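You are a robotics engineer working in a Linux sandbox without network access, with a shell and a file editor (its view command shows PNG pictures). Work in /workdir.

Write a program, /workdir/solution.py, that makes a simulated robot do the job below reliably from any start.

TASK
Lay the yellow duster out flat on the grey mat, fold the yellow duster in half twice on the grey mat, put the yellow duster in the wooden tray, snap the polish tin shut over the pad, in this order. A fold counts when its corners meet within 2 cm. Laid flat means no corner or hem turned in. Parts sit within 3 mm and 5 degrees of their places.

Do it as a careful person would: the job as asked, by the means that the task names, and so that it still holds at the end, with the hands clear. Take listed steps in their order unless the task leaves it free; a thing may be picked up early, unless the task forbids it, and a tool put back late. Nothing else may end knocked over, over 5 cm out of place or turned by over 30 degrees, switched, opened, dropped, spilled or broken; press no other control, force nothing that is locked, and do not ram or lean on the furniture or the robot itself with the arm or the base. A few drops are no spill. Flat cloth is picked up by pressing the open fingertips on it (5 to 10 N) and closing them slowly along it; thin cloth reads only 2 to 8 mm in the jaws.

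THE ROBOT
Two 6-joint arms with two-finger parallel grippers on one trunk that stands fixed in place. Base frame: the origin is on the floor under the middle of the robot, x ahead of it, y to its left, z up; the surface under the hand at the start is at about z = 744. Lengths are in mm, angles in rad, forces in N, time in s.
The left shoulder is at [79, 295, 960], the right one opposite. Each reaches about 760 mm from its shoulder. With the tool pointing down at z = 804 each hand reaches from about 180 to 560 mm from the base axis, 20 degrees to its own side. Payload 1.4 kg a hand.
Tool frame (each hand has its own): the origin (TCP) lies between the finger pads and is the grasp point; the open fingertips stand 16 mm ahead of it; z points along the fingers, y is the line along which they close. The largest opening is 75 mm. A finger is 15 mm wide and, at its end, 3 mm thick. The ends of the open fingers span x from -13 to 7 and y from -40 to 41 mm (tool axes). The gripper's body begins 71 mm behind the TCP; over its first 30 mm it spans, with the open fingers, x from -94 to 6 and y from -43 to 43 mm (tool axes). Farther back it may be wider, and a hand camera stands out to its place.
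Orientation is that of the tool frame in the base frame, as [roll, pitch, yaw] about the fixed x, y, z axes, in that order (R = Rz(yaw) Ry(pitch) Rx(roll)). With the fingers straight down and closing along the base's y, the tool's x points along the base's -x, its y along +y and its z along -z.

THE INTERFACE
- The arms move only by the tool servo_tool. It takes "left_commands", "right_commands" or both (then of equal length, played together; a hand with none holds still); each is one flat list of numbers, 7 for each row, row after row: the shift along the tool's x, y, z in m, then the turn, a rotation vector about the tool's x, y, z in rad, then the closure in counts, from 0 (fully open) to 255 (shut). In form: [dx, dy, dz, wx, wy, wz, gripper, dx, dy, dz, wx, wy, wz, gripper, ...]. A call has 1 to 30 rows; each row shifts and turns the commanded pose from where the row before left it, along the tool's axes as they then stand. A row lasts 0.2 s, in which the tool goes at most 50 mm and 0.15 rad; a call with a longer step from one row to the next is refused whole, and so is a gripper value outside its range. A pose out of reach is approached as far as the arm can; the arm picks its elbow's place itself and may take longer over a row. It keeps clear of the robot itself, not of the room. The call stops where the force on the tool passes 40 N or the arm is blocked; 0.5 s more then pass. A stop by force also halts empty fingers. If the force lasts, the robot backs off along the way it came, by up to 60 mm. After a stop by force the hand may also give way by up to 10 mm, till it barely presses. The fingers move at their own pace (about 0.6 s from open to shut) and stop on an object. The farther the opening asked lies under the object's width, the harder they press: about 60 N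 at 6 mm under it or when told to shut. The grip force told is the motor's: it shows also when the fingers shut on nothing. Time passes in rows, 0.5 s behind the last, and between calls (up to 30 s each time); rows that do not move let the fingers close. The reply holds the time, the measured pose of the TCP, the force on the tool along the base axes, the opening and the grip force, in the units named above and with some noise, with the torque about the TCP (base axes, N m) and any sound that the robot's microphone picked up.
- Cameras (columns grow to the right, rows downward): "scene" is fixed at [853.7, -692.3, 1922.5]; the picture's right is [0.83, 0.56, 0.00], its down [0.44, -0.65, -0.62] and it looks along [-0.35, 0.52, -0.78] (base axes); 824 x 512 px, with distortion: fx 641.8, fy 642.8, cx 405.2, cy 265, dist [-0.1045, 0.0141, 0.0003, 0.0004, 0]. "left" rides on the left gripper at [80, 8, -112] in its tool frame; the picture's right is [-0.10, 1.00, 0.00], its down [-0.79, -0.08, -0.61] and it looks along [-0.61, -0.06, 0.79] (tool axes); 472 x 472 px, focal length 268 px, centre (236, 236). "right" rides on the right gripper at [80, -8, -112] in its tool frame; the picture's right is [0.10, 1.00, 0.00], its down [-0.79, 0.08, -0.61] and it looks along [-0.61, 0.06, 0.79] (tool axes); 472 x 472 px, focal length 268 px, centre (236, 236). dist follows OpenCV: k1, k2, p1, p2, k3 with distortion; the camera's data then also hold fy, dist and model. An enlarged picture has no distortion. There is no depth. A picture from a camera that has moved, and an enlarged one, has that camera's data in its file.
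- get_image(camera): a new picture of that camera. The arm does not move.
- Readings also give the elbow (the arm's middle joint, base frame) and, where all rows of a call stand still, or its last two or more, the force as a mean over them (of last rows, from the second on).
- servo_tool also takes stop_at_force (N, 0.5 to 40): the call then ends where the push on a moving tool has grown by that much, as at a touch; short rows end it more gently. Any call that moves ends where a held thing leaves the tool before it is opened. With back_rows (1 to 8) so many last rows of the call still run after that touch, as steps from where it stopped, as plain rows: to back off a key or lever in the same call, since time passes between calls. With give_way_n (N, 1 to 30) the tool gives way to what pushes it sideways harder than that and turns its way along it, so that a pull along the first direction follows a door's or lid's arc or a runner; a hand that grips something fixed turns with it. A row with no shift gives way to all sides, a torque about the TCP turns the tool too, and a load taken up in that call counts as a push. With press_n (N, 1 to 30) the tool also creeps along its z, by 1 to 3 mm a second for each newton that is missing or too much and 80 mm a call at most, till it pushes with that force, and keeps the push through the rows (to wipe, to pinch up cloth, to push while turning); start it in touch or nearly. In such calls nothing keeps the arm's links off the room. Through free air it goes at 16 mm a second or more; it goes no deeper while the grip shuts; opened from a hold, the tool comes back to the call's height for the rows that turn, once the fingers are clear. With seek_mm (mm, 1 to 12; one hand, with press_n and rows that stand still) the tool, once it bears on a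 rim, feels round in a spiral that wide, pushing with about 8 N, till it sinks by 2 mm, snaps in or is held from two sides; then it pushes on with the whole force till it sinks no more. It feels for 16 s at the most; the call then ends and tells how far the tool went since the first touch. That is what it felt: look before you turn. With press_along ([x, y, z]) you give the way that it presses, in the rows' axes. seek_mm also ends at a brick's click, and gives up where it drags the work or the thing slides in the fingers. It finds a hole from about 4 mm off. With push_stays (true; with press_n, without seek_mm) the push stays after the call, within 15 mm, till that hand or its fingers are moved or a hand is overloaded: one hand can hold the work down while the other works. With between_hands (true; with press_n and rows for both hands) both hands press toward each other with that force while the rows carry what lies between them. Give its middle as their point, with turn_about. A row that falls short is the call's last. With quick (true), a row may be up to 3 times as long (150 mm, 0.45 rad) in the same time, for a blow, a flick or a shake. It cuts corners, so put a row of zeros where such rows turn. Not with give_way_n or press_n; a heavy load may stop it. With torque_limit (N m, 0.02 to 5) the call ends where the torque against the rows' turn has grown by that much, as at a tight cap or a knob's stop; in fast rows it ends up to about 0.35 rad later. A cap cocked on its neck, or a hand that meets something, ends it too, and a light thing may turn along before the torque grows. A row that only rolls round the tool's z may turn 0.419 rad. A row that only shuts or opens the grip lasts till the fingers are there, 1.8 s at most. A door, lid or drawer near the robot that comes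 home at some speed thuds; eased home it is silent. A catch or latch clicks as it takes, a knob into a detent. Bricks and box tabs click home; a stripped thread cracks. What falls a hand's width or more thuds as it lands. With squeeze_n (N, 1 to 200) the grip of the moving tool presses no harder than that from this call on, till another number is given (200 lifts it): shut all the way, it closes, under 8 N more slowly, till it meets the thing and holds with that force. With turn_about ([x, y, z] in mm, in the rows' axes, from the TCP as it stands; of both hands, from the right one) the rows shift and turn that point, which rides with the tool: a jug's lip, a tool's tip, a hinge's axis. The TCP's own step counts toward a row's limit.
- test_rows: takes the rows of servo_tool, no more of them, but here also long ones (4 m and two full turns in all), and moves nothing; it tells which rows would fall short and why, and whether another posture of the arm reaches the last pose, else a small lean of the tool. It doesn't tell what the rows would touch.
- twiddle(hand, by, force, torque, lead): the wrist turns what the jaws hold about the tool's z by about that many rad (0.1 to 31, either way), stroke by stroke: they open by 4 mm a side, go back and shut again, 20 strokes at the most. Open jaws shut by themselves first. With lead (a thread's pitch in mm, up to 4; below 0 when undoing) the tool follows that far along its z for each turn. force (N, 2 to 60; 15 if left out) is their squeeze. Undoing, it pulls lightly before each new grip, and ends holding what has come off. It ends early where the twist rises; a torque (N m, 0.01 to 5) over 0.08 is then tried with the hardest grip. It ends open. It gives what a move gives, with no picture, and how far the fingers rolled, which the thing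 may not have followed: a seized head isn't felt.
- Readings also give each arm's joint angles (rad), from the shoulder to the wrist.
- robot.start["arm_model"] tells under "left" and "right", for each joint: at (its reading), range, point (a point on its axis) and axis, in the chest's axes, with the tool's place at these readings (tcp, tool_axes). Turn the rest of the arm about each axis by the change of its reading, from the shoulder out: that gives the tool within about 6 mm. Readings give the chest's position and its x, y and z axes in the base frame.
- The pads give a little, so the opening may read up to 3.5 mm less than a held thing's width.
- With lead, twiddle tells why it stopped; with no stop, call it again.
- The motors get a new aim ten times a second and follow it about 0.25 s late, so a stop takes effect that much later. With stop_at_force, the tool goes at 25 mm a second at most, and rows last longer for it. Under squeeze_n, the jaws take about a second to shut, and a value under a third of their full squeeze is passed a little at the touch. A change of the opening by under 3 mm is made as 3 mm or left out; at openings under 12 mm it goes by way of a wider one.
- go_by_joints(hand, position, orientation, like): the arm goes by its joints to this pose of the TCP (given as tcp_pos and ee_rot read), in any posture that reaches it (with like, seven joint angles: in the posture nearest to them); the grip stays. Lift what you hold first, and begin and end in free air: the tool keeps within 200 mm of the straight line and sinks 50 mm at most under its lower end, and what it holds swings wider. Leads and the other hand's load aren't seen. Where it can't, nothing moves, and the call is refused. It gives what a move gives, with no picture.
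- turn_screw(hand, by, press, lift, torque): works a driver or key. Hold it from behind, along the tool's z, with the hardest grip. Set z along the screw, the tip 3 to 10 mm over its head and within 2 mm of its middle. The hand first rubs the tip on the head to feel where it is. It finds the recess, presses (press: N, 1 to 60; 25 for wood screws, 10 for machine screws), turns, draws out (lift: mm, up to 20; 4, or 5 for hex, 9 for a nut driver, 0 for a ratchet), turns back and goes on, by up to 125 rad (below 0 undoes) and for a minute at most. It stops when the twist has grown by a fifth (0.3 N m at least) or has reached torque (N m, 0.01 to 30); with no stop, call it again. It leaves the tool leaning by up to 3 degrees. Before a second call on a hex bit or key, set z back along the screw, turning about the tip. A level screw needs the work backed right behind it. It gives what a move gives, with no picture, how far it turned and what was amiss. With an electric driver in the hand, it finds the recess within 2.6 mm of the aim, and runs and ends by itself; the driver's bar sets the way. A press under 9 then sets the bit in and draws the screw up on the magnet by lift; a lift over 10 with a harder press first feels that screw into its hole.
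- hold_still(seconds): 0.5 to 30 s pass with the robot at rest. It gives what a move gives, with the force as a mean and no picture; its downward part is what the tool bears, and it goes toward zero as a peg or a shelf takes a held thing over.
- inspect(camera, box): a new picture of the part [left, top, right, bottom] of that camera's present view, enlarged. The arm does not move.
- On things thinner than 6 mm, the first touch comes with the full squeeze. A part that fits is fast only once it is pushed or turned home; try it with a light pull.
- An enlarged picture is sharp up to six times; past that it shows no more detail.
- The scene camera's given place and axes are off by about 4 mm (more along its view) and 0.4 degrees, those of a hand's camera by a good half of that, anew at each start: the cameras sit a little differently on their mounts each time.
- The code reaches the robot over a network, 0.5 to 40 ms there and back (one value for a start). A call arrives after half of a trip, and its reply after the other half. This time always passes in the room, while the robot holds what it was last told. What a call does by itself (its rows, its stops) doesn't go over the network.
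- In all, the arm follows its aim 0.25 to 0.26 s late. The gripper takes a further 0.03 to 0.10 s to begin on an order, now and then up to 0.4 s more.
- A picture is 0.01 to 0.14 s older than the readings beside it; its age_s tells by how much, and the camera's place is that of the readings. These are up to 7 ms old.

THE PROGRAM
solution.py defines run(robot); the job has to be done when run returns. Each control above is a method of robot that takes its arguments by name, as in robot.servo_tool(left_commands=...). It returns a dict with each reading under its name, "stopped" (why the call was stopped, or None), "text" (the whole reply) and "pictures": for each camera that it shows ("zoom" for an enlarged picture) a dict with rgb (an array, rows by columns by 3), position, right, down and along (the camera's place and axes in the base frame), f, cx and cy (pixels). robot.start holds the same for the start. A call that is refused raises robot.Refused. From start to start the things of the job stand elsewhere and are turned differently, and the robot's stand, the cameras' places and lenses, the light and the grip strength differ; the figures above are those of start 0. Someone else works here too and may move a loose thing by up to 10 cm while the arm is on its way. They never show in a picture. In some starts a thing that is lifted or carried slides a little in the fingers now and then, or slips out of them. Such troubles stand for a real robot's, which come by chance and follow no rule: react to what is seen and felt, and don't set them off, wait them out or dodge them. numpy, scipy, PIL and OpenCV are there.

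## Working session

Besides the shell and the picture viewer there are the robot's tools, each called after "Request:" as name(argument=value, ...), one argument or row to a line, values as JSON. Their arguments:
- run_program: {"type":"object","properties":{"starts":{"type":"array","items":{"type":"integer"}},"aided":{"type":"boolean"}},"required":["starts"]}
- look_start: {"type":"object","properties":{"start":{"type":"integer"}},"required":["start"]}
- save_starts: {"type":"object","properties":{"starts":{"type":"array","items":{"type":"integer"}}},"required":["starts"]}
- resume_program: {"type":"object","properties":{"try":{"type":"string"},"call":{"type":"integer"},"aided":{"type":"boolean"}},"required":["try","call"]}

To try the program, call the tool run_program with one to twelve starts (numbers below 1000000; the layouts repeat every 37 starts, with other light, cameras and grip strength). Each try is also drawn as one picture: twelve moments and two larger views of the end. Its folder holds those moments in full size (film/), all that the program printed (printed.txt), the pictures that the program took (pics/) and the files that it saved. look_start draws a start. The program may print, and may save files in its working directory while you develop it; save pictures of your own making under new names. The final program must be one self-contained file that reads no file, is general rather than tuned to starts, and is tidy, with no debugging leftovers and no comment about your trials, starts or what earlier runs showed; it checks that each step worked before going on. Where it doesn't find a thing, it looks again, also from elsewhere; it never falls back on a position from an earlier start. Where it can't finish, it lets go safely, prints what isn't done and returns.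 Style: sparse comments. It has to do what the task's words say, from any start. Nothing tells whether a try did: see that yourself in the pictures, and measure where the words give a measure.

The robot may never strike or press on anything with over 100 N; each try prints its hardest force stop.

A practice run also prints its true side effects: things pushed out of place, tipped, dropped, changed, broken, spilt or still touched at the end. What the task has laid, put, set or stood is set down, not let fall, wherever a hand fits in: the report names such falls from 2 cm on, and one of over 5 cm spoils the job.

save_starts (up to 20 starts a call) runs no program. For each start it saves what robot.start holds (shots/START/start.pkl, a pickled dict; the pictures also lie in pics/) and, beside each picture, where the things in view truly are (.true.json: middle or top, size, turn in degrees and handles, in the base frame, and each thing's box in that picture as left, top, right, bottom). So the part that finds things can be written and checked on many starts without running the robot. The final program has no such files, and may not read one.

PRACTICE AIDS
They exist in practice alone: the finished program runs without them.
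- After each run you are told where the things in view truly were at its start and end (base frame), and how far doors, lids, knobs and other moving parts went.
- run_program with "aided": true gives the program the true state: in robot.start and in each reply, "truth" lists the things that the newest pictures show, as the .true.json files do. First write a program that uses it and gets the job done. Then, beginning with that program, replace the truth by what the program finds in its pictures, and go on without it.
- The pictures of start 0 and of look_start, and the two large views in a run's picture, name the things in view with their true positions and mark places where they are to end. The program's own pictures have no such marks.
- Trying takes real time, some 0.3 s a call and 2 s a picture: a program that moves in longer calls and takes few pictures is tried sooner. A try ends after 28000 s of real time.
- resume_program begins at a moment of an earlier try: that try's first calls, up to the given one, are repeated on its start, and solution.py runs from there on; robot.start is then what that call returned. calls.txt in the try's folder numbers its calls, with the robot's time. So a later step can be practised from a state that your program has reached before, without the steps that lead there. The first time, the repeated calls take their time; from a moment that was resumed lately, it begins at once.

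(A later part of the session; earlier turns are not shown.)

```bash
cd /workdir && cat src/50_hands.py src/80_run.py dev/x9.py dev/build.sh
```

```text
# ---------------------------------------------------------------- pinching and carrying cloth

class Pinch:
    """Where the inner fingertip bears, the way to the outer one and the gap between them.

    The inner fingertip stays in its place as they close, unless the pinch is even.
    """

    def __init__(self, inner, out, gap, even=False, play=0.45, facing=None, thickness=0):
        self.out, self.gap, self.play, self.facing, self.thickness = out, gap, play, facing, thickness
        self.centre = inner + out * gap / 2
        self.slide = 0 if even else gap / 2


def tip_pinch(tip, other=None):
    """A corner is pinched along the hem that leads to the other point; any other tip across the rim."""
    if other is None or tip.quality < 0.55:
        return Pinch(tip.point + 38 * tip.inward, -tip.inward, 44)
    sign = 1 if across(tip.inward) @ (other - tip.point) > 0 else -1
    along, side = (toward(heading(tip.inward) + way * sign * tip.angle / 2) for way in (1, -1))
    return Pinch(tip.point + 8 * side + 32 * along, -along, 40)


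def hem_pinch(corner, along, back):
    """A pinch across the hem that runs along from a corner, with both fingertips on the cloth."""
    return Pinch(corner + HEM_INSET * along + HEM_BITE * back, -back, 42, play=0.15)


def even_pinch(centre, out, gap=40):
    return Pinch(centre - out * gap / 2, out, gap, even=True)


HEM_INSET, HEM_BITE = 10.0, 51.0


class Hands:
    """The two hands at work on cloth."""

    def __init__(self, bench):
        self.bench, self.rig = bench, bench.rig
        self.outer, self.bite = {}, {}

    def pose_for(self, hand, pinch, near=None):
        """A pose with both fingertips on the mat, or None."""
        rig, tip = self.rig, at(pinch.centre, MAT_Z)
        square = heading(pinch.out) + np.pi / 2
        near = next(azimuth for azimuth in (near, pinch.facing, bearing(hand, tip) / 2) if azimuth is not None)

        def cost(flip, swing, tilt):
            return 1.5 * abs(swing) + abs(tilt - 0.05) + 0.5 * abs(wrap(square + flip + swing - near))

        options = itertools.product((0, np.pi), np.linspace(-pinch.play, pinch.play, 7), np.arange(-0.5, 0.66, 0.05))
        for flip, swing, tilt in sorted(options, key=lambda option: cost(*option)):
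            R = tool(square + flip + swing, tilt)
            if rig.reaches(hand, tip, R) and rig.reaches(hand, tip + 60 * UP, R, 0.02) and self.bench.clears(tip, R):
                return tip + at(toward(square + flip + swing), 0) * np.clip(40 * tilt - 3, -8, 4), R
        return None

    def poses_for(self, pinches):
        """A pose for each hand's pinch, or None if the hands cannot take them together."""
        poses = {hand: self.pose_for(hand, pinch) for hand, pinch in pinches.items()}
        return poses if all(poses.values()) and (len(poses) < 2 or clearance(poses) > 55) else None

    def hover(self, poses, height):
        self.rig.go({hand: [(tip + max(height, 130) * UP, R, OPEN), (tip + height * UP, R, OPEN)]
                     for hand, (tip, R) in poses.items()}, rest=1)

    def holds(self, hand):
        return self.rig.grip[hand] > 250 and self.rig.gap(hand) > 1.0

    def level(self, hand):
        """Rocks the hand until both fingertips bear alike."""
        rig, last = self.rig, 0
        for _ in range(5):
            R = rig.pose(hand)[1]
            uneven = 1000 * rig.torque(hand) @ R[:, 0] / max(rig.force(hand)[2], 6) / (rig.gap(hand) / 2 + 3)
            note('   uneven', float(uneven), 'slope', float(57.3 * R[2, 1]))
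            if abs(uneven) < 0.5:
                return
            crossed = last * uneven < 0
            self.bench.press(hand, (None, R @ turn([np.sign(uneven) * (0.011 if crossed else 0.022), 0, 0]), None), rows=2)
            if crossed:
                return
            last = uneven

    def gather(self, hand):
        """Closes in steps and moves the hand along, so that the inner fingertip does not drag the top layer."""
        rig = self.rig
        start, wide, out, lead = rig.tip(hand), rig.gap(hand), self.outward(hand), 4.0
        for gap in (*np.linspace(wide, 13, 4)[1:], 0):
            lag = (wide - max(gap, 4)) / 2 + (rig.tip(hand) - start) @ out
            self.bench.press(hand, [(rig.tip(hand) - lead * out, None, None),
                                    (rig.tip(hand) - (lead + lag) * out, None, closure(gap))], rows=2)
            lag = (wide - rig.gap(hand)) / 2 + (rig.tip(hand) - start) @ out
            note('   gather', rig.gap(hand), 'lead', float(lead), 'lag', float(lag), 'slope', float(-57.3 * self.outer[hand] * rig.pose(hand)[1][2, 1]))
            lead = np.clip(lead + 0.7 * lag, 0, 10)

    def nip(self, hand, pinch, pose):
        """Presses the open fingertips on the cloth and closes them along it."""
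        rig = self.rig
        tip, R = pose
        self.outer[hand], self.bite[hand] = np.sign(R[:2, 1] @ pinch.out), pinch.gap
        R = R @ turn([self.outer[hand] * pinch.thickness / (pinch.gap + 3), 0, 0])
        for height in (30, 6):
            rig.move({hand: (tip + height * UP, R, closure(pinch.gap))}, step=30)
        self.bench.touch(hand)
        self.level(hand)
        err = rig.tip(hand) - tip #dev
        if pinch.thickness:
            self.gather(hand)
        else:
            self.bench.press(hand, (rig.tip(hand) - self.outward(hand) * pinch.slide, None, SHUT), rows=7)
        for _ in range(2):
            if rig.grip[hand] < SHUT:
                self.bench.press(hand, (None, None, SHUT), rows=3)
        if rig.grip[hand] < SHUT or rig.gap(hand) > 4:
            rig.move({hand: (None, None, SHUT)})
        note('NIP', hand, '=>', rig.gap(hand), 'at', tip[:2], 'err', err, 'att', attitude(hand, tip, R) * 57.3)
        return self.holds(hand)

    def grasp(self, hand, aim):
        """From the hover, pinches where aim(attempt) sees fit, until the cloth is caught."""
        rig = self.rig
        hover = rig.pose(hand)
        for attempt in range(3):
            pinch = aim(attempt)
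            pose = self.pose_for(hand, pinch, attitude(hand, *hover)[2])
            if pose is None:
                break
            if self.nip(hand, pinch, pose):
                return
            rig.move({hand: [(rig.tip(hand) + 20 * UP, None, None), (*hover, OPEN)]}, rest=1)
        raise Setback('the fingers do not catch the duster')

    def lift(self, hands, height):
        self.rig.go({hand: (at(self.rig.tip(hand), MAT_Z + height), None, None) for hand in hands})
        self.confirm(hands)

    def confirm(self, hands):
        if not all(map(self.holds, hands)):
            raise Setback('the duster slipped out of the fingers')

    def span(self):
        return norm(self.rig.tip(LEFT) - self.rig.tip(RIGHT))

    def stretch(self, most, step=26):
        """Draws the hands apart until the cloth is taut; tells their distance."""
        rig = self.rig
        for _ in range(16):
            self.confirm(HANDS)
            apart = unit(rig.tip(RIGHT) - rig.tip(LEFT))
            pull = (rig.force(LEFT) - rig.force(RIGHT)) @ apart / 2
            if pull > 3 or self.span() > most:
                break
            size = step if pull < 1.5 else step / 2
            rig.move({hand: (rig.tip(hand) + share * size * apart, None, None)
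                      for hand, share in zip(HANDS, (-0.35, 0.65))})
        note('stretch', self.span(), float(pull))
        return self.span() - min(3 * max(pull, 0), 14)

    def carry(self, stance, stops, **options):
        """Takes the hands through (x, y, height) in the work frame; stance holds each one's (offset, R)."""
        work = self.bench.work
        self.rig.go({hand: [(at(work.world(vec(x, y) + offset), MAT_Z + height), R, None) for x, y, height in stops]
                     for hand, (offset, R) in stance.items()}, **options)
        self.confirm(stance)

    def outward(self, hand):
        return at(unit(self.rig.pose(hand)[1][:2, 1]), 0) * self.outer[hand]

    def withdraw(self, hands):
        rig = self.rig
        rig.move({hand: (rig.tip(hand) - 80 * rig.pose(hand)[1][:, 2], None, None) for hand in hands})

    def let_go(self, hands, gap=36, shift=0):
        """Opens just above the table; with a shift, the outer fingertip gives way to the cloth."""
        rig = self.rig
        rig.move({hand: (rig.tip(hand) + shift * self.outward(hand), None, closure(gap)) for hand in hands}, rows=3)
        self.withdraw(hands)

    def smooth_out(self):
        """Opens while pressing, so that the outer fingertips draw the pinched ridge flat."""
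        rig = self.rig
        for hand in HANDS:
            self.bench.touch(hand, 6)
        rig.move({hand: (rig.tip(hand) + (self.bite[hand] / 2 + 12) * self.outward(hand), None, closure(self.bite[hand] + 4))
                  for hand in HANDS}, rows=7, press_n=6)
        self.withdraw(HANDS)

    def give_back(self):
        """Lowers whatever cloth is still held onto the mat, and lets go."""
        rig = self.rig
        holding = [hand for hand in HANDS if self.holds(hand)]
        for hand in set(HANDS) - set(holding):
            rig.move({hand: (None, None, closure(max(rig.gap(hand), 30)))})
            self.bench.park([hand])
        if holding:
            middle = np.mean([rig.tip(hand) for hand in holding], axis=0)
            place = at(self.bench.mat.world(np.clip(self.bench.mat.local(middle), -60, 60)), middle[2])
            place[0] = np.clip(place[0], 380, 520)
            if middle[2] < MAT_Z + 25:
                place = middle
            over = {hand: rig.tip(hand) + place - middle for hand in holding}
            rig.move({hand: [(tip, None, None), (at(tip, MAT_Z + 12), None, None)] for hand, tip in over.items()})
            self.let_go(holding)


# ---------------------------------------------------------------- the job

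def tried(times, step, recover):
    """Runs a step until it works."""
    for left in reversed(range(times)):
        try:
            return step()
        except Setback as setback:
            note('SETBACK', setback)
            recover()
            if not left:
                raise


def do_duster(bench):
    duster = Duster(bench)

    def whole():
        duster.stow(duster.fold_twice(duster.fold_once(duster.spread(ROUNDS))))

    tried(TIMES, whole, duster.hands.give_back)


def do_tin(bench):
    tin = Tin(bench)
    bench.park([RIGHT])
    tried(4, tin.put_pad, tin.give_back)
    tried(4, tin.put_lid, tin.give_back)
    bench.park()
ROUNDS,TIMES=10,1
def main(robot):
    LIMIT[:]=[1100,1900]
    b=ready(robot)
    try: do_duster(b)
    except Setback as e: note('GAVE UP',e); b.park()
    do_tin(b)
#!/bin/sh
cd /workdir; cat src/*.py dev/debug.py $@ > solution.py
python3 - >> solution.py <<'E'
import glob
C={}
for f in sorted(glob.glob('/workdir/runs/*/calib.txt')): C.update(eval(open(f).read()))
print('CALIB='+repr(C))
E
python3 -m py_compile solution.py
```

```bash
cd /workdir && cat src/00_geometry.py src/10_camera.py src/20_rig.py
```

```text
"""Lay out, fold and stow the duster, then snap the polish tin shut over its pad.

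Lengths are in mm. A pose is (tip, R): the point between the fingertips and the tool's axes.
"""
import itertools

import cv2
import numpy as np
from scipy.ndimage import gaussian_filter1d, map_coordinates
from scipy.optimize import least_squares
from scipy.spatial.transform import Rotation

LEFT, RIGHT = HANDS = ('left', 'right')
SCENE = 'scene'
TABLE_Z, MAT_Z = 740.0, 744.0
MAT_HALF = np.array([240.0, 250.0])
SIDE = 348.0
ARM_BASE = {LEFT: np.array([60.0, 300.0, 960.0]), RIGHT: np.array([60.0, -300.0, 960.0])}
TIP = np.array([0.0, 0.0, 16.0])
UP = np.array([0.0, 0.0, 1.0])
FULL_GAP = 75.0


class Setback(Exception):
    """A step did not work; it may be tried again."""


# ---------------------------------------------------------------- geometry

def vec(*values):
    return np.array(values, float)


def at(point, z):
    return vec(point[0], point[1], z)


def norm(v):
    return float(np.linalg.norm(v))


def unit(v):
    return v / (norm(v) + 1e-9)


def heading(v):
    return float(np.arctan2(v[1], v[0]))


def toward(angle):
    return vec(np.cos(angle), np.sin(angle))


def across(v):
    return vec(-v[1], v[0])


def wrap(angle, period=2 * np.pi):
    return (angle + period / 2) % period - period / 2


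def turn(rotvec):
    return cv2.Rodrigues(np.asarray(rotvec, float))[0]


def turn_between(R0, R1):
    return Rotation.from_matrix(R0.T @ R1).as_rotvec()


def tool(azimuth, tilt=0.0):
    """Fingers down, leaning toward the azimuth and closing across it."""
    return turn([0, 0, azimuth]) @ turn([0, np.pi - tilt, 0])


def bearing(hand, point):
    return heading(point[:2] - ARM_BASE[hand][:2])


def attitude(hand, tip, R):
    """R as a lean (a level rotation vector) and an azimuth within half a turn of the arm's bearing."""
    lean = unit(np.cross(-UP, R[:, 2])) * np.arccos(np.clip(-R[2, 2], -1, 1))
    ahead = bearing(hand, tip)
    return vec(lean[0], lean[1], ahead + wrap(heading(-turn(-lean) @ R[:, 0]) - ahead))


def from_attitude(angles):
    return turn(at(angles, 0)) @ tool(angles[2])


def posture(hand, tip, R):
    """A point on each joint's axis, the axes, and the margin to the arm's limits."""
    upper, fore, link = 264.0, 252.2, 74.0
    wrist = tip - R @ (TIP + [44, 0, 166.3])
    swing = bearing(hand, wrist)
    plane = turn([0, 0, swing])
    out, hinge = plane[:, 0], plane[:, 1]
    M = plane.T @ R
    pitch = np.arctan2(M[0, 2], M[2, 2]) % (2 * np.pi)
    yaw, roll = np.arcsin(np.clip(-M[1, 2], -1, 1)), np.arctan2(M[1, 0], M[1, 1])
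    shoulder = ARM_BASE[hand] + 20 * out
    knuckle = wrist - link * (np.sin(pitch) * out + np.cos(pitch) * UP)
    span = knuckle - shoulder
    bend = np.arccos(np.clip((span @ span - upper ** 2 - fore ** 2) / (2 * upper * fore), -1, 1))
    lift = np.arctan2(span @ out, span[2]) - np.arctan2(fore * np.sin(bend), upper + fore * np.cos(bend))
    elbow = shoulder + upper * (np.sin(lift) * out + np.cos(lift) * UP)
    bend += 0.2402
    margin = min((upper + fore - 4 - norm(span)) / 200, 2.06 - lift, lift + 1.536, 3.054 - bend,
                 1.536 - abs(pitch - lift - bend), 1.536 - abs(yaw), 2.06 - abs(roll), 1.45 - abs(swing),
                 (norm((wrist - shoulder)[:2]) - 70) / 100)
    points = [ARM_BASE[hand], shoulder, elbow, knuckle, wrist, wrist]
    axes = [UP, hinge, hinge, hinge, np.cos(pitch) * out - np.sin(pitch) * UP, R[:, 2]]
    return points, axes, margin


def balls(hand, tip, R):
    """Centres and radii of balls that hold the hand and the forearm."""
    _, _, elbow, knuckle, wrist, _ = posture(hand, tip, R)[0]
    parts = np.array([(-5, 0, -35, 32), (-44, 0, -120, 68), (65, 0, -130, 42), (-44, 0, -180, 52)], float)
    arm = [knuckle + share * (elbow - knuckle) for share in (0, 0.25, 0.5, 0.75, 1)]
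    return np.vstack([tip + parts[:, :3] @ R.T, arm]), np.r_[parts[:, 3], [52] * len(arm)]


def clearance(poses):
    """The room between the two arms."""
    (left, left_radii), (right, right_radii) = (balls(hand, *poses[hand][:2]) for hand in HANDS)
    return (np.linalg.norm(left[:, None] - right, axis=2) - left_radii[:, None] - right_radii).min()


def with_offsets(hand, tip, R, offsets):
    """The pose that results from turning each joint by its offset."""
    points, axes, _ = posture(hand, tip, R)
    for point, axis, offset in reversed(list(zip(points, axes, offsets))):
        step = turn(axis * offset)
        tip, R = point + step @ (tip - point), step @ R
    return tip, R


class Frame:
    """A place and a turn on the table."""

    def __init__(self, origin, yaw):
        self.origin, self.yaw = np.array(origin[:2], float), float(yaw)
        self.x = toward(yaw)
        self.y = across(self.x)

    def world(self, local):
        return self.origin + np.asarray(local, float) @ np.array([self.x, self.y])

    def local(self, world):
        return (np.asarray(world, float)[..., :2] - self.origin) @ np.array([self.x, self.y]).T


# ---------------------------------------------------------------- pictures

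class View:
    """A picture with its camera."""

    def __init__(self, picture):
        self.rgb = picture['rgb']
        self.position = np.array(picture['position'], float)
        self.axes = np.array([picture['right'], picture['down'], picture['along']], float)
        self.focal = vec(picture['f'], picture.get('fy', picture['f']))
        self.centre = vec(picture['cx'], picture['cy']) - 0.5
        self.dist = list(picture.get('dist', (0, 0)))[:2]
        self.hidden = np.zeros(self.rgb.shape[:2], bool)
        logs = np.log(cv2.GaussianBlur(self.rgb.astype(np.float32), (0, 0), 0.8) + 4)
        self.red, self.blue, self.light = logs[..., 0] - logs[..., 1], logs[..., 2] - logs[..., 1], logs[..., 1]

    def moved(self, rotation, pivot, shift):
        other = object.__new__(View)
        other.__dict__.update(self.__dict__)
        other.position = pivot + rotation @ (self.position - pivot) + shift
        other.axes = self.axes @ rotation.T
        return other

    def stretch(self, flat):
        r2 = np.minimum((flat ** 2).sum(-1, keepdims=True), 2)
        return 1 + self.dist[0] * r2 + self.dist[1] * r2 ** 2

    def project(self, points):
        local = (np.asarray(points, float) - self.position) @ self.axes.T
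        flat = local[..., :2] / np.maximum(local[..., 2:], 1)
        return flat * self.stretch(flat) * self.focal + self.centre

    def rays(self, pixels):
        seen = flat = (np.asarray(pixels, float) - self.centre) / self.focal
        for _ in range(4):
            flat = seen / self.stretch(flat)
        return flat @ self.axes[:2] + self.axes[2]

    def ground(self, pixels, z):
        rays = self.rays(pixels)
        return (self.position + rays * (z - self.position[2]) / rays[..., 2:])[..., :2]

    def sample(self, image, points):
        """The image's values where a grid of points appears; nan outside the picture."""
        pixels = np.clip(self.project(points), -9, 9999).astype(np.float32)
        return cv2.remap(image.astype(np.float32), pixels, None, cv2.INTER_LINEAR, borderValue=np.nan)

    def hide(self, points, margin):
        """Marks the convex body with these corners as standing in the way."""
        depth = (points - self.position) @ self.axes[2] - 10
        front, back = points[depth > 0], points[depth <= 0]
        if len(front):
            share = depth[depth > 0][:, None] / (depth[depth > 0][:, None] - depth[depth <= 0])
            cut = front[:, None] + share[..., None] * (back - front[:, None])
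            hull = cv2.convexHull(np.round(self.project(np.vstack([front, *cut]))).astype(np.int32))
            body = np.zeros(self.hidden.shape, np.uint8)
            cv2.fillConvexPoly(body, hull, 1)
            self.hidden |= grown(body, margin)

    def yellow(self):
        return (self.blue < -0.33) & (self.red < -0.55 * self.blue) & (self.red > -0.02)

    def green(self):
        return (self.red < -0.11) & (self.blue < -0.03)

    def grey(self):
        return (abs(self.red) < 0.13) & (self.blue > -0.06) & (self.blue < 0.25)

    def wooden(self):
        return (self.red > 0.22) & (self.red > -0.65 * self.blue) & (self.red < -2 * self.blue)

    def crimson(self):
        return (self.red > 0.3) & (self.red > -2 * self.blue)

    def shine(self):
        """How much lighter each place is than the table top."""
        green = self.green()
        return self.light - np.median(self.light[green] if green.any() else self.light)

    def cream(self, least=0.4):
        return (self.red > -0.08) & (self.red < 0.22) & (self.blue > -0.33) & (self.blue < -0.01) & (self.shine() > least)

    def inside_tin(self):
        return self.yellow() | self.cream() | (self.shine() < -0.8) & ~self.green() & ~self.crimson()


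def disc(radius):
    return cv2.getStructuringElement(cv2.MORPH_ELLIPSE, (2 * int(radius) + 1,) * 2)


def grown(mask, radius):
    return cv2.dilate(mask.astype(np.uint8), disc(radius)) > 0


def shrunk(mask, radius):
    return cv2.erode(mask.astype(np.uint8), disc(radius)) > 0


def largest(mask):
    count, labels, stats, _ = cv2.connectedComponentsWithStats(mask.astype(np.uint8))
    return labels == 1 + np.argmax(stats[1:, cv2.CC_STAT_AREA]) if count > 1 else mask


class Grid:
    """A square top view of the table; columns run along the frame's x, rows along its y."""

    def __init__(self, frame, half, cell):
        self.frame, self.cell = frame, cell
        self.ticks = np.arange(-half, half + cell / 2, cell)
        self.points = frame.world(np.dstack(np.meshgrid(self.ticks, self.ticks)))

    def level(self, z):
        return np.dstack([self.points, np.full(self.points.shape[:2], z)])

    def place(self, cells):
        return self.frame.world(self.ticks[0] + self.cell * np.asarray(cells, float))


def box_mean(image, half, cell):
    return cv2.blur(image, tuple(2 * int(round(h / cell)) + 1 for h in half), borderType=cv2.BORDER_CONSTANT)


def rough_mat(view):
    """The grey rectangle that the green table top surrounds."""
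    cell, ring = 6, 36
    green = grown(shrunk(view.green(), 3), 3)
    table = np.zeros(green.shape, np.uint8)
    if green.any():
        cv2.fillConvexPoly(table, cv2.convexHull(cv2.findNonZero(green.astype(np.uint8))), 1)
    grey = (view.grey() | view.yellow()) & (table > 0)
    share = np.prod(MAT_HALF) / np.prod(MAT_HALF + ring)
    best = (-np.inf, None)
    for yaw in np.radians(np.arange(-60, 31, 3)):
        grid = Grid(Frame((480, -100), yaw), 700, cell)
        is_green, is_grey = (np.nan_to_num(view.sample(m, grid.level(MAT_Z))) for m in (green, grey))
        inside = box_mean(is_green, MAT_HALF, cell)
        around = (box_mean(is_green, MAT_HALF + ring, cell) - share * inside) / (1 - share)
        score = around - 3 * inside + 2 * box_mean(is_grey, MAT_HALF, cell)
        row, column = np.unravel_index(np.argmax(score), score.shape)
        if score[row, column] > best[0]:
            best = (score[row, column], Frame(grid.place((column, row)), yaw))
    return best[1]


def mat_rim(mat, eye):
    """Points along the mat's outline as it appears from the eye, and their outward directions."""
    points, normals = [], []
    for axis, sign in itertools.product((0, 1), (-1, 1)):
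        normal = sign * (mat.x, mat.y)[axis]
        middle = mat.origin + normal * MAT_HALF[axis]
        z = TABLE_Z if (eye[:2] - middle) @ normal > 0 else MAT_Z
        for step in np.linspace(-1, 1, 39) * (MAT_HALF[1 - axis] - 8):
            points.append(at(middle + step * across(normal), z))
            normals.append(at(normal, 0))
    return np.array(points), np.array(normals)


def match_rim(view, mat, reach):
    """Seeks the step from grey to green within reach (px) of the mat's expected outline."""
    points, normals = mat_rim(mat, view.position)
    pixels = view.project(points)
    along = view.project(points + np.cross(UP, normals)) - pixels
    out = along[:, ::-1] * [1, -1] / (np.linalg.norm(along, axis=1, keepdims=True) + 1e-9)
    out *= np.sign(((view.project(points + normals) - pixels) * out).sum(1))[:, None]
    steps = np.arange(-reach - 3, reach + 3.1, 0.5)
    probes = pixels[:, None] + out[:, None] * steps[:, None]

    def read(image, outside=np.nan):
        return map_coordinates(image.astype(np.float32), [probes[..., 1], probes[..., 0]], order=1, cval=outside)

    tint, light = read(view.red + view.blue), read(view.light)
    fits = (read(view.grey() & ~view.hidden)[:, :-12] > 0.5) & (read(view.green())[:, 12:] > 0.5)
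    fits &= light[:, :-12] > light[:, 12:] - 0.1
    drop = np.where(fits, (tint[:, :-4] - tint[:, 4:])[:, 4:-4], 0)
    peak = drop.max(1, keepdims=True)
    weight = np.clip(drop - 0.6 * peak, 0, None) * (abs(np.arange(drop.shape[1]) - drop.argmax(1)[:, None]) < 5)
    shift = (weight * steps[6:-6]).sum(1) / (weight.sum(1) + 1e-9)
    good = (peak[:, 0] > 0.1) & ((points - view.position) @ view.axes[2] > 30)
    return good, (pixels + out * shift[:, None])[good], out[good]


def fit_to_rim(model, spread, reaches, noise):
    """Finds the parameters at which each (view, mat) of model(parameters) shows the rim where it is expected."""
    guess = np.zeros(len(spread))
    for reach in reaches:
        matches = [match_rim(view, mat, reach) for view, mat in model(guess * spread)]
        scale = max(reach / 6, noise)

        def misfit(x):
            errors = np.concatenate([((view.project(mat_rim(mat, view.position)[0][good]) - pixels) * out).sum(1)
                                     for (view, mat), (good, pixels, out) in zip(model(x * spread), matches)])
            return np.r_[np.sign(errors) * np.sqrt(np.log1p((errors / scale) ** 2)) / 2, x]

        result = least_squares(misfit, guess, max_nfev=15)
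        guess = result.x
    return guess * spread, int((abs(result.fun[:-len(spread)]) < 0.5).sum())


# ---------------------------------------------------------------- the robot

def box(xs, ys, zs):
    return np.array(list(itertools.product(xs, ys, zs)), float)


def closure(gap):
    return 255 * (1 - gap / FULL_GAP)


SHUT, OPEN = 255.0, 0.0
TRUNK_PLATE = box((-30, 175), (-410, 410), (805, 860))
HAND_BODY = box((-100, 10), (-66, 66), (-62, -200))
HAND_CAMERA = box((0, 105), (-32, 32), (-92, -150))
FINGER = np.vstack([box((-14, 8), (-1, 5), (18,)), box((-50, 8), (-1, 28), (-62,))])
EYE = vec(80, 0, -112)
WALLS = vec(450, 664)


class Rig:
    """The robot, with its readings corrected by what the cameras showed."""

    def __init__(self, robot):
        self.robot, self.state = robot, robot.start
        self.errors = {hand: np.zeros(15) for hand in HANDS}
        self.scene_error, self.mat = np.zeros(6), None
        self.scene = View(robot.start['pictures'].get(SCENE) or self.picture(SCENE))
        self.grip = {hand: SHUT if self.state[hand + '_grasp_force'] > 5 else closure(self.gap(hand))
                     for hand in HANDS}

    def gap(self, hand):
        return float(np.clip(self.state[hand + '_finger_gap'], 0, FULL_GAP))

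    def force(self, hand):
        return np.array(self.state[hand + '_contact_force'], float)

    def torque(self, hand):
        return np.array(self.state[hand + '_torque'], float)

    def reading(self, hand):
        R = Rotation.from_euler('xyz', self.state[hand + '_ee_rot']).as_matrix()
        return self.state[hand + '_tcp_pos'] + R @ TIP, R

    def pose(self, hand):
        tip, R = with_offsets(hand, *self.reading(hand), self.errors[hand][:6])
        return tip + self.errors[hand][6:9], R

    def tip(self, hand):
        return self.pose(hand)[0]

    def as_read(self, hand, tip, R):
        return with_offsets(hand, tip - self.errors[hand][6:9], R, -self.errors[hand][:6])

    def reaches(self, hand, tip, R, margin=0.05):
        eye = tip + R @ (EYE - TIP)
        if eye[0] < 208 and eye[2] < 895 or posture(hand, tip, R)[2] < 0:
            return False
        return posture(hand, *self.as_read(hand, tip, R))[2] > margin

    def fits(self, hand, tip, R, margin=0.05, leeway=0):
        """Whether the arm reaches the pose and keeps off the walls behind the table and at its left."""
        parts = tip + (np.vstack([HAND_BODY, HAND_CAMERA]) - TIP) @ R.T
        farthest = np.vstack([self.mat.local(parts), self.mat.local(posture(hand, tip, R)[0][3]) + 62])
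        return (farthest < WALLS + leeway).all() and self.reaches(hand, tip, R, margin)

    def leaned(self, hand, tip, R, margin=0.05):
        """R, leaned away from the shoulder as far as it takes to reach the tip."""
        axis = at(-across(toward(bearing(hand, tip))), 0)
        for angle in np.arange(0, 1.7, 0.025):
            if self.reaches(hand, tip, turn(axis * angle) @ R, margin):
                return turn(axis * angle) @ R
        return R

    def course(self, goals, step, rows, pace):
        """For each hand the (tip, R, grip) that lead through its goals in short steps."""
        paths = {hand: [(*self.pose(hand), self.grip[hand])] for hand in goals}
        for stage in range(max(map(len, goals.values()))):
            legs, count = {}, rows
            for hand, path in paths.items():
                goal = goals[hand][stage] if stage < len(goals[hand]) else (None, None, None)
                tip, R, grip = (old if new is None else new for old, new in zip(path[-1], goal))
                moves = goal[0] is not None or goal[1] is not None
                start = attitude(hand, *path[-1][:2])
                spin = attitude(hand, tip, self.leaned(hand, tip, R) if moves else R) - start
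                legs[hand] = (path[-1][0], start, path[-1][2], tip - path[-1][0], spin, grip - path[-1][2], moves)
                count = max(count, int(np.ceil(max(norm(tip - path[-1][0]) / step, norm(spin) / 0.13) / pace)))
            for hand, (tip, start, grip, shift, spin, squeeze, moves) in legs.items():
                for share in np.arange(1, count + 1) / count:
                    there, turned = tip + shift * share, from_attitude(start + spin * share)
                    paths[hand].append((there, self.leaned(hand, there, turned, 0.02) if moves else turned,
                                        grip + squeeze * share))
        return paths

    def move(self, goals, step=42, rows=1, rest=0, **options):
        """Takes each hand through its (tip, R, grip) goals; None keeps a part as it is."""
        goals = {hand: goal if isinstance(goal, list) else [goal] for hand, goal in goals.items()}
        pace = 3 if options.get('quick') else 1
        paths = self.course(goals, step, rows, pace)
        for hand, path in paths.items():
            if min(posture(hand, tip, R)[2] for tip, R, _ in path) < -0.2:
                raise Setback(f'the way is out of the {hand} arm\'s reach')
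        read = [[(*self.as_read(hand, tip, R), grip) for tip, R, grip in path] for hand, path in paths.items()]
        commands = []
        for before, after in itertools.pairwise(zip(*read)):
            legs = [(R0, tip1 - R1 @ TIP - tip0 + R0 @ TIP, turn_between(R0, R1), np.clip(grip, 0, 255))
                    for (tip0, R0, _), (tip1, R1, grip) in zip(before, after)]
            size = max(max(norm(shift) / 49, norm(spin) / 0.148) for _, shift, spin, _ in legs)
            parts = max(1, int(np.ceil(size / pace)))
            for part in range(parts):
                commands.append([[*(shift @ R @ turn(spin * part / parts) / parts / 1000), *(spin / parts), grip]
                                 for R, shift, spin, grip in legs])
        commands += [[[0] * 6 + row[6:] for row in commands[-1]]] * rest
        for first in range(0, len(commands), 30):
            batch = np.round(commands[first:first + 30], 6)
            self.state = self.robot.servo_tool(
                **{hand + '_commands': batch[:, i].ravel().tolist() for i, hand in enumerate(goals)}, **options)
            self.grip.update(zip(goals, batch[-1, :, 6]))
            if self.state['stopped']:
                break
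        return self.state['stopped']

    def go(self, goals, **options):
        """A move through free air; it has to arrive."""
        goals = {hand: goal if isinstance(goal, list) else [goal] for hand, goal in goals.items()}
        ends = {hand: goal[-1][0] for hand, goal in goals.items() if goal[-1][0] is not None}
        for _ in range(3):
            stopped = self.move(goals, **options)
            if not stopped and all(norm(self.tip(hand) - end) < 30 for hand, end in ends.items()):
                return
            goals = {hand: self.remaining(hand, goal) for hand, goal in goals.items()}
        raise Setback('the arm was stopped on its way')

    def remaining(self, hand, goal):
        placed = [i for i, (tip, _, _) in enumerate(goal) if tip is not None]
        return goal[min(placed, key=lambda i: norm(goal[i][0] - self.tip(hand)), default=0):]

    def settle(self, goals, within=1.5):
        for _ in range(3):
            if all(norm(self.tip(hand) - goal[0]) < within for hand, goal in goals.items()):
                break
            self.move(goals)

    def picture(self, camera, window=None):
        if window is None:
            return self.robot.get_image(camera=camera)['pictures'][camera]
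        return self.robot.inspect(camera=camera, box=[int(v) for v in window])['pictures']['zoom']

    def corrected(self, view, hand, reading, errors):
        tip, R = with_offsets(hand, *reading, errors[:6])
        view = view.moved(turn(reading[1] @ errors[9:12]), view.position, reading[1] @ errors[12:])
        return view.moved(R @ reading[1].T, reading[0], tip + errors[6:9] - reading[0])

    def look(self, camera, window=None):
        view = View(self.picture(camera, window))
        if camera == SCENE:
            view = view.moved(turn(self.scene_error[:3]), view.position, self.scene_error[3:])
        else:
            view = self.corrected(view, camera, self.reading(camera), self.errors[camera])
        return self.masked(view, camera)

    def masked(self, view, camera):
        """Marks where the robot itself stands in the picture."""
        scale = view.focal[0] / 268
        view.hide(TRUNK_PLATE, 4 * scale)
        for hand in HANDS:
            tip, R = self.pose(hand)
            parts = [(FINGER + [0, self.gap(hand) / 2, 0]) * [1, side, 1] for side in (-1, 1)] + [HAND_BODY]
            for part in parts + [HAND_CAMERA] * (hand != camera):
                view.hide(tip + (part - TIP) @ R.T, scale * (7 if hand == camera else 2))
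            if hand != camera:
                cube = box(*[(-50, 50)] * 3)
                for ends in itertools.pairwise(posture(hand, tip, R)[0][:5]):
                    view.hide(np.vstack([end + cube for end in ends]), 1)
        return view

    def zoom_on(self, points):
        """The scene camera's picture of these points."""
        pixels = self.scene.project(points)
        size = self.scene.rgb.shape[1::-1]
        low, high = np.clip(pixels.min(0), 0, np.subtract(size, 60)), np.clip(pixels.max(0), 60, size)
        return self.look(SCENE, [*low, *np.maximum(high, low + 60)])

    def viewpoint(self, hand, target, height, azimuth):
        """A pose from which the hand's camera, about this high above the target, sees it clear of the fingers."""
        options = itertools.product(np.arange(-0.2, 0.9, 0.05), (0.25, 0.15, 0.05), (1, 0.9, 0.8, 0.7))
        for tilt, ahead, scale in sorted(options, key=lambda o: abs(o[0] + 0.1) - 2 * o[1] - 2 * o[2]):
            R, sight = tool(azimuth, tilt), tool(azimuth, tilt + ahead)[:, 2]
            tip = target + sight * scale * height / sight[2] - R @ (EYE - TIP)
            if self.fits(hand, tip, R, 0.08):
                return tip, R
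        raise Setback('the arm cannot look there')
```

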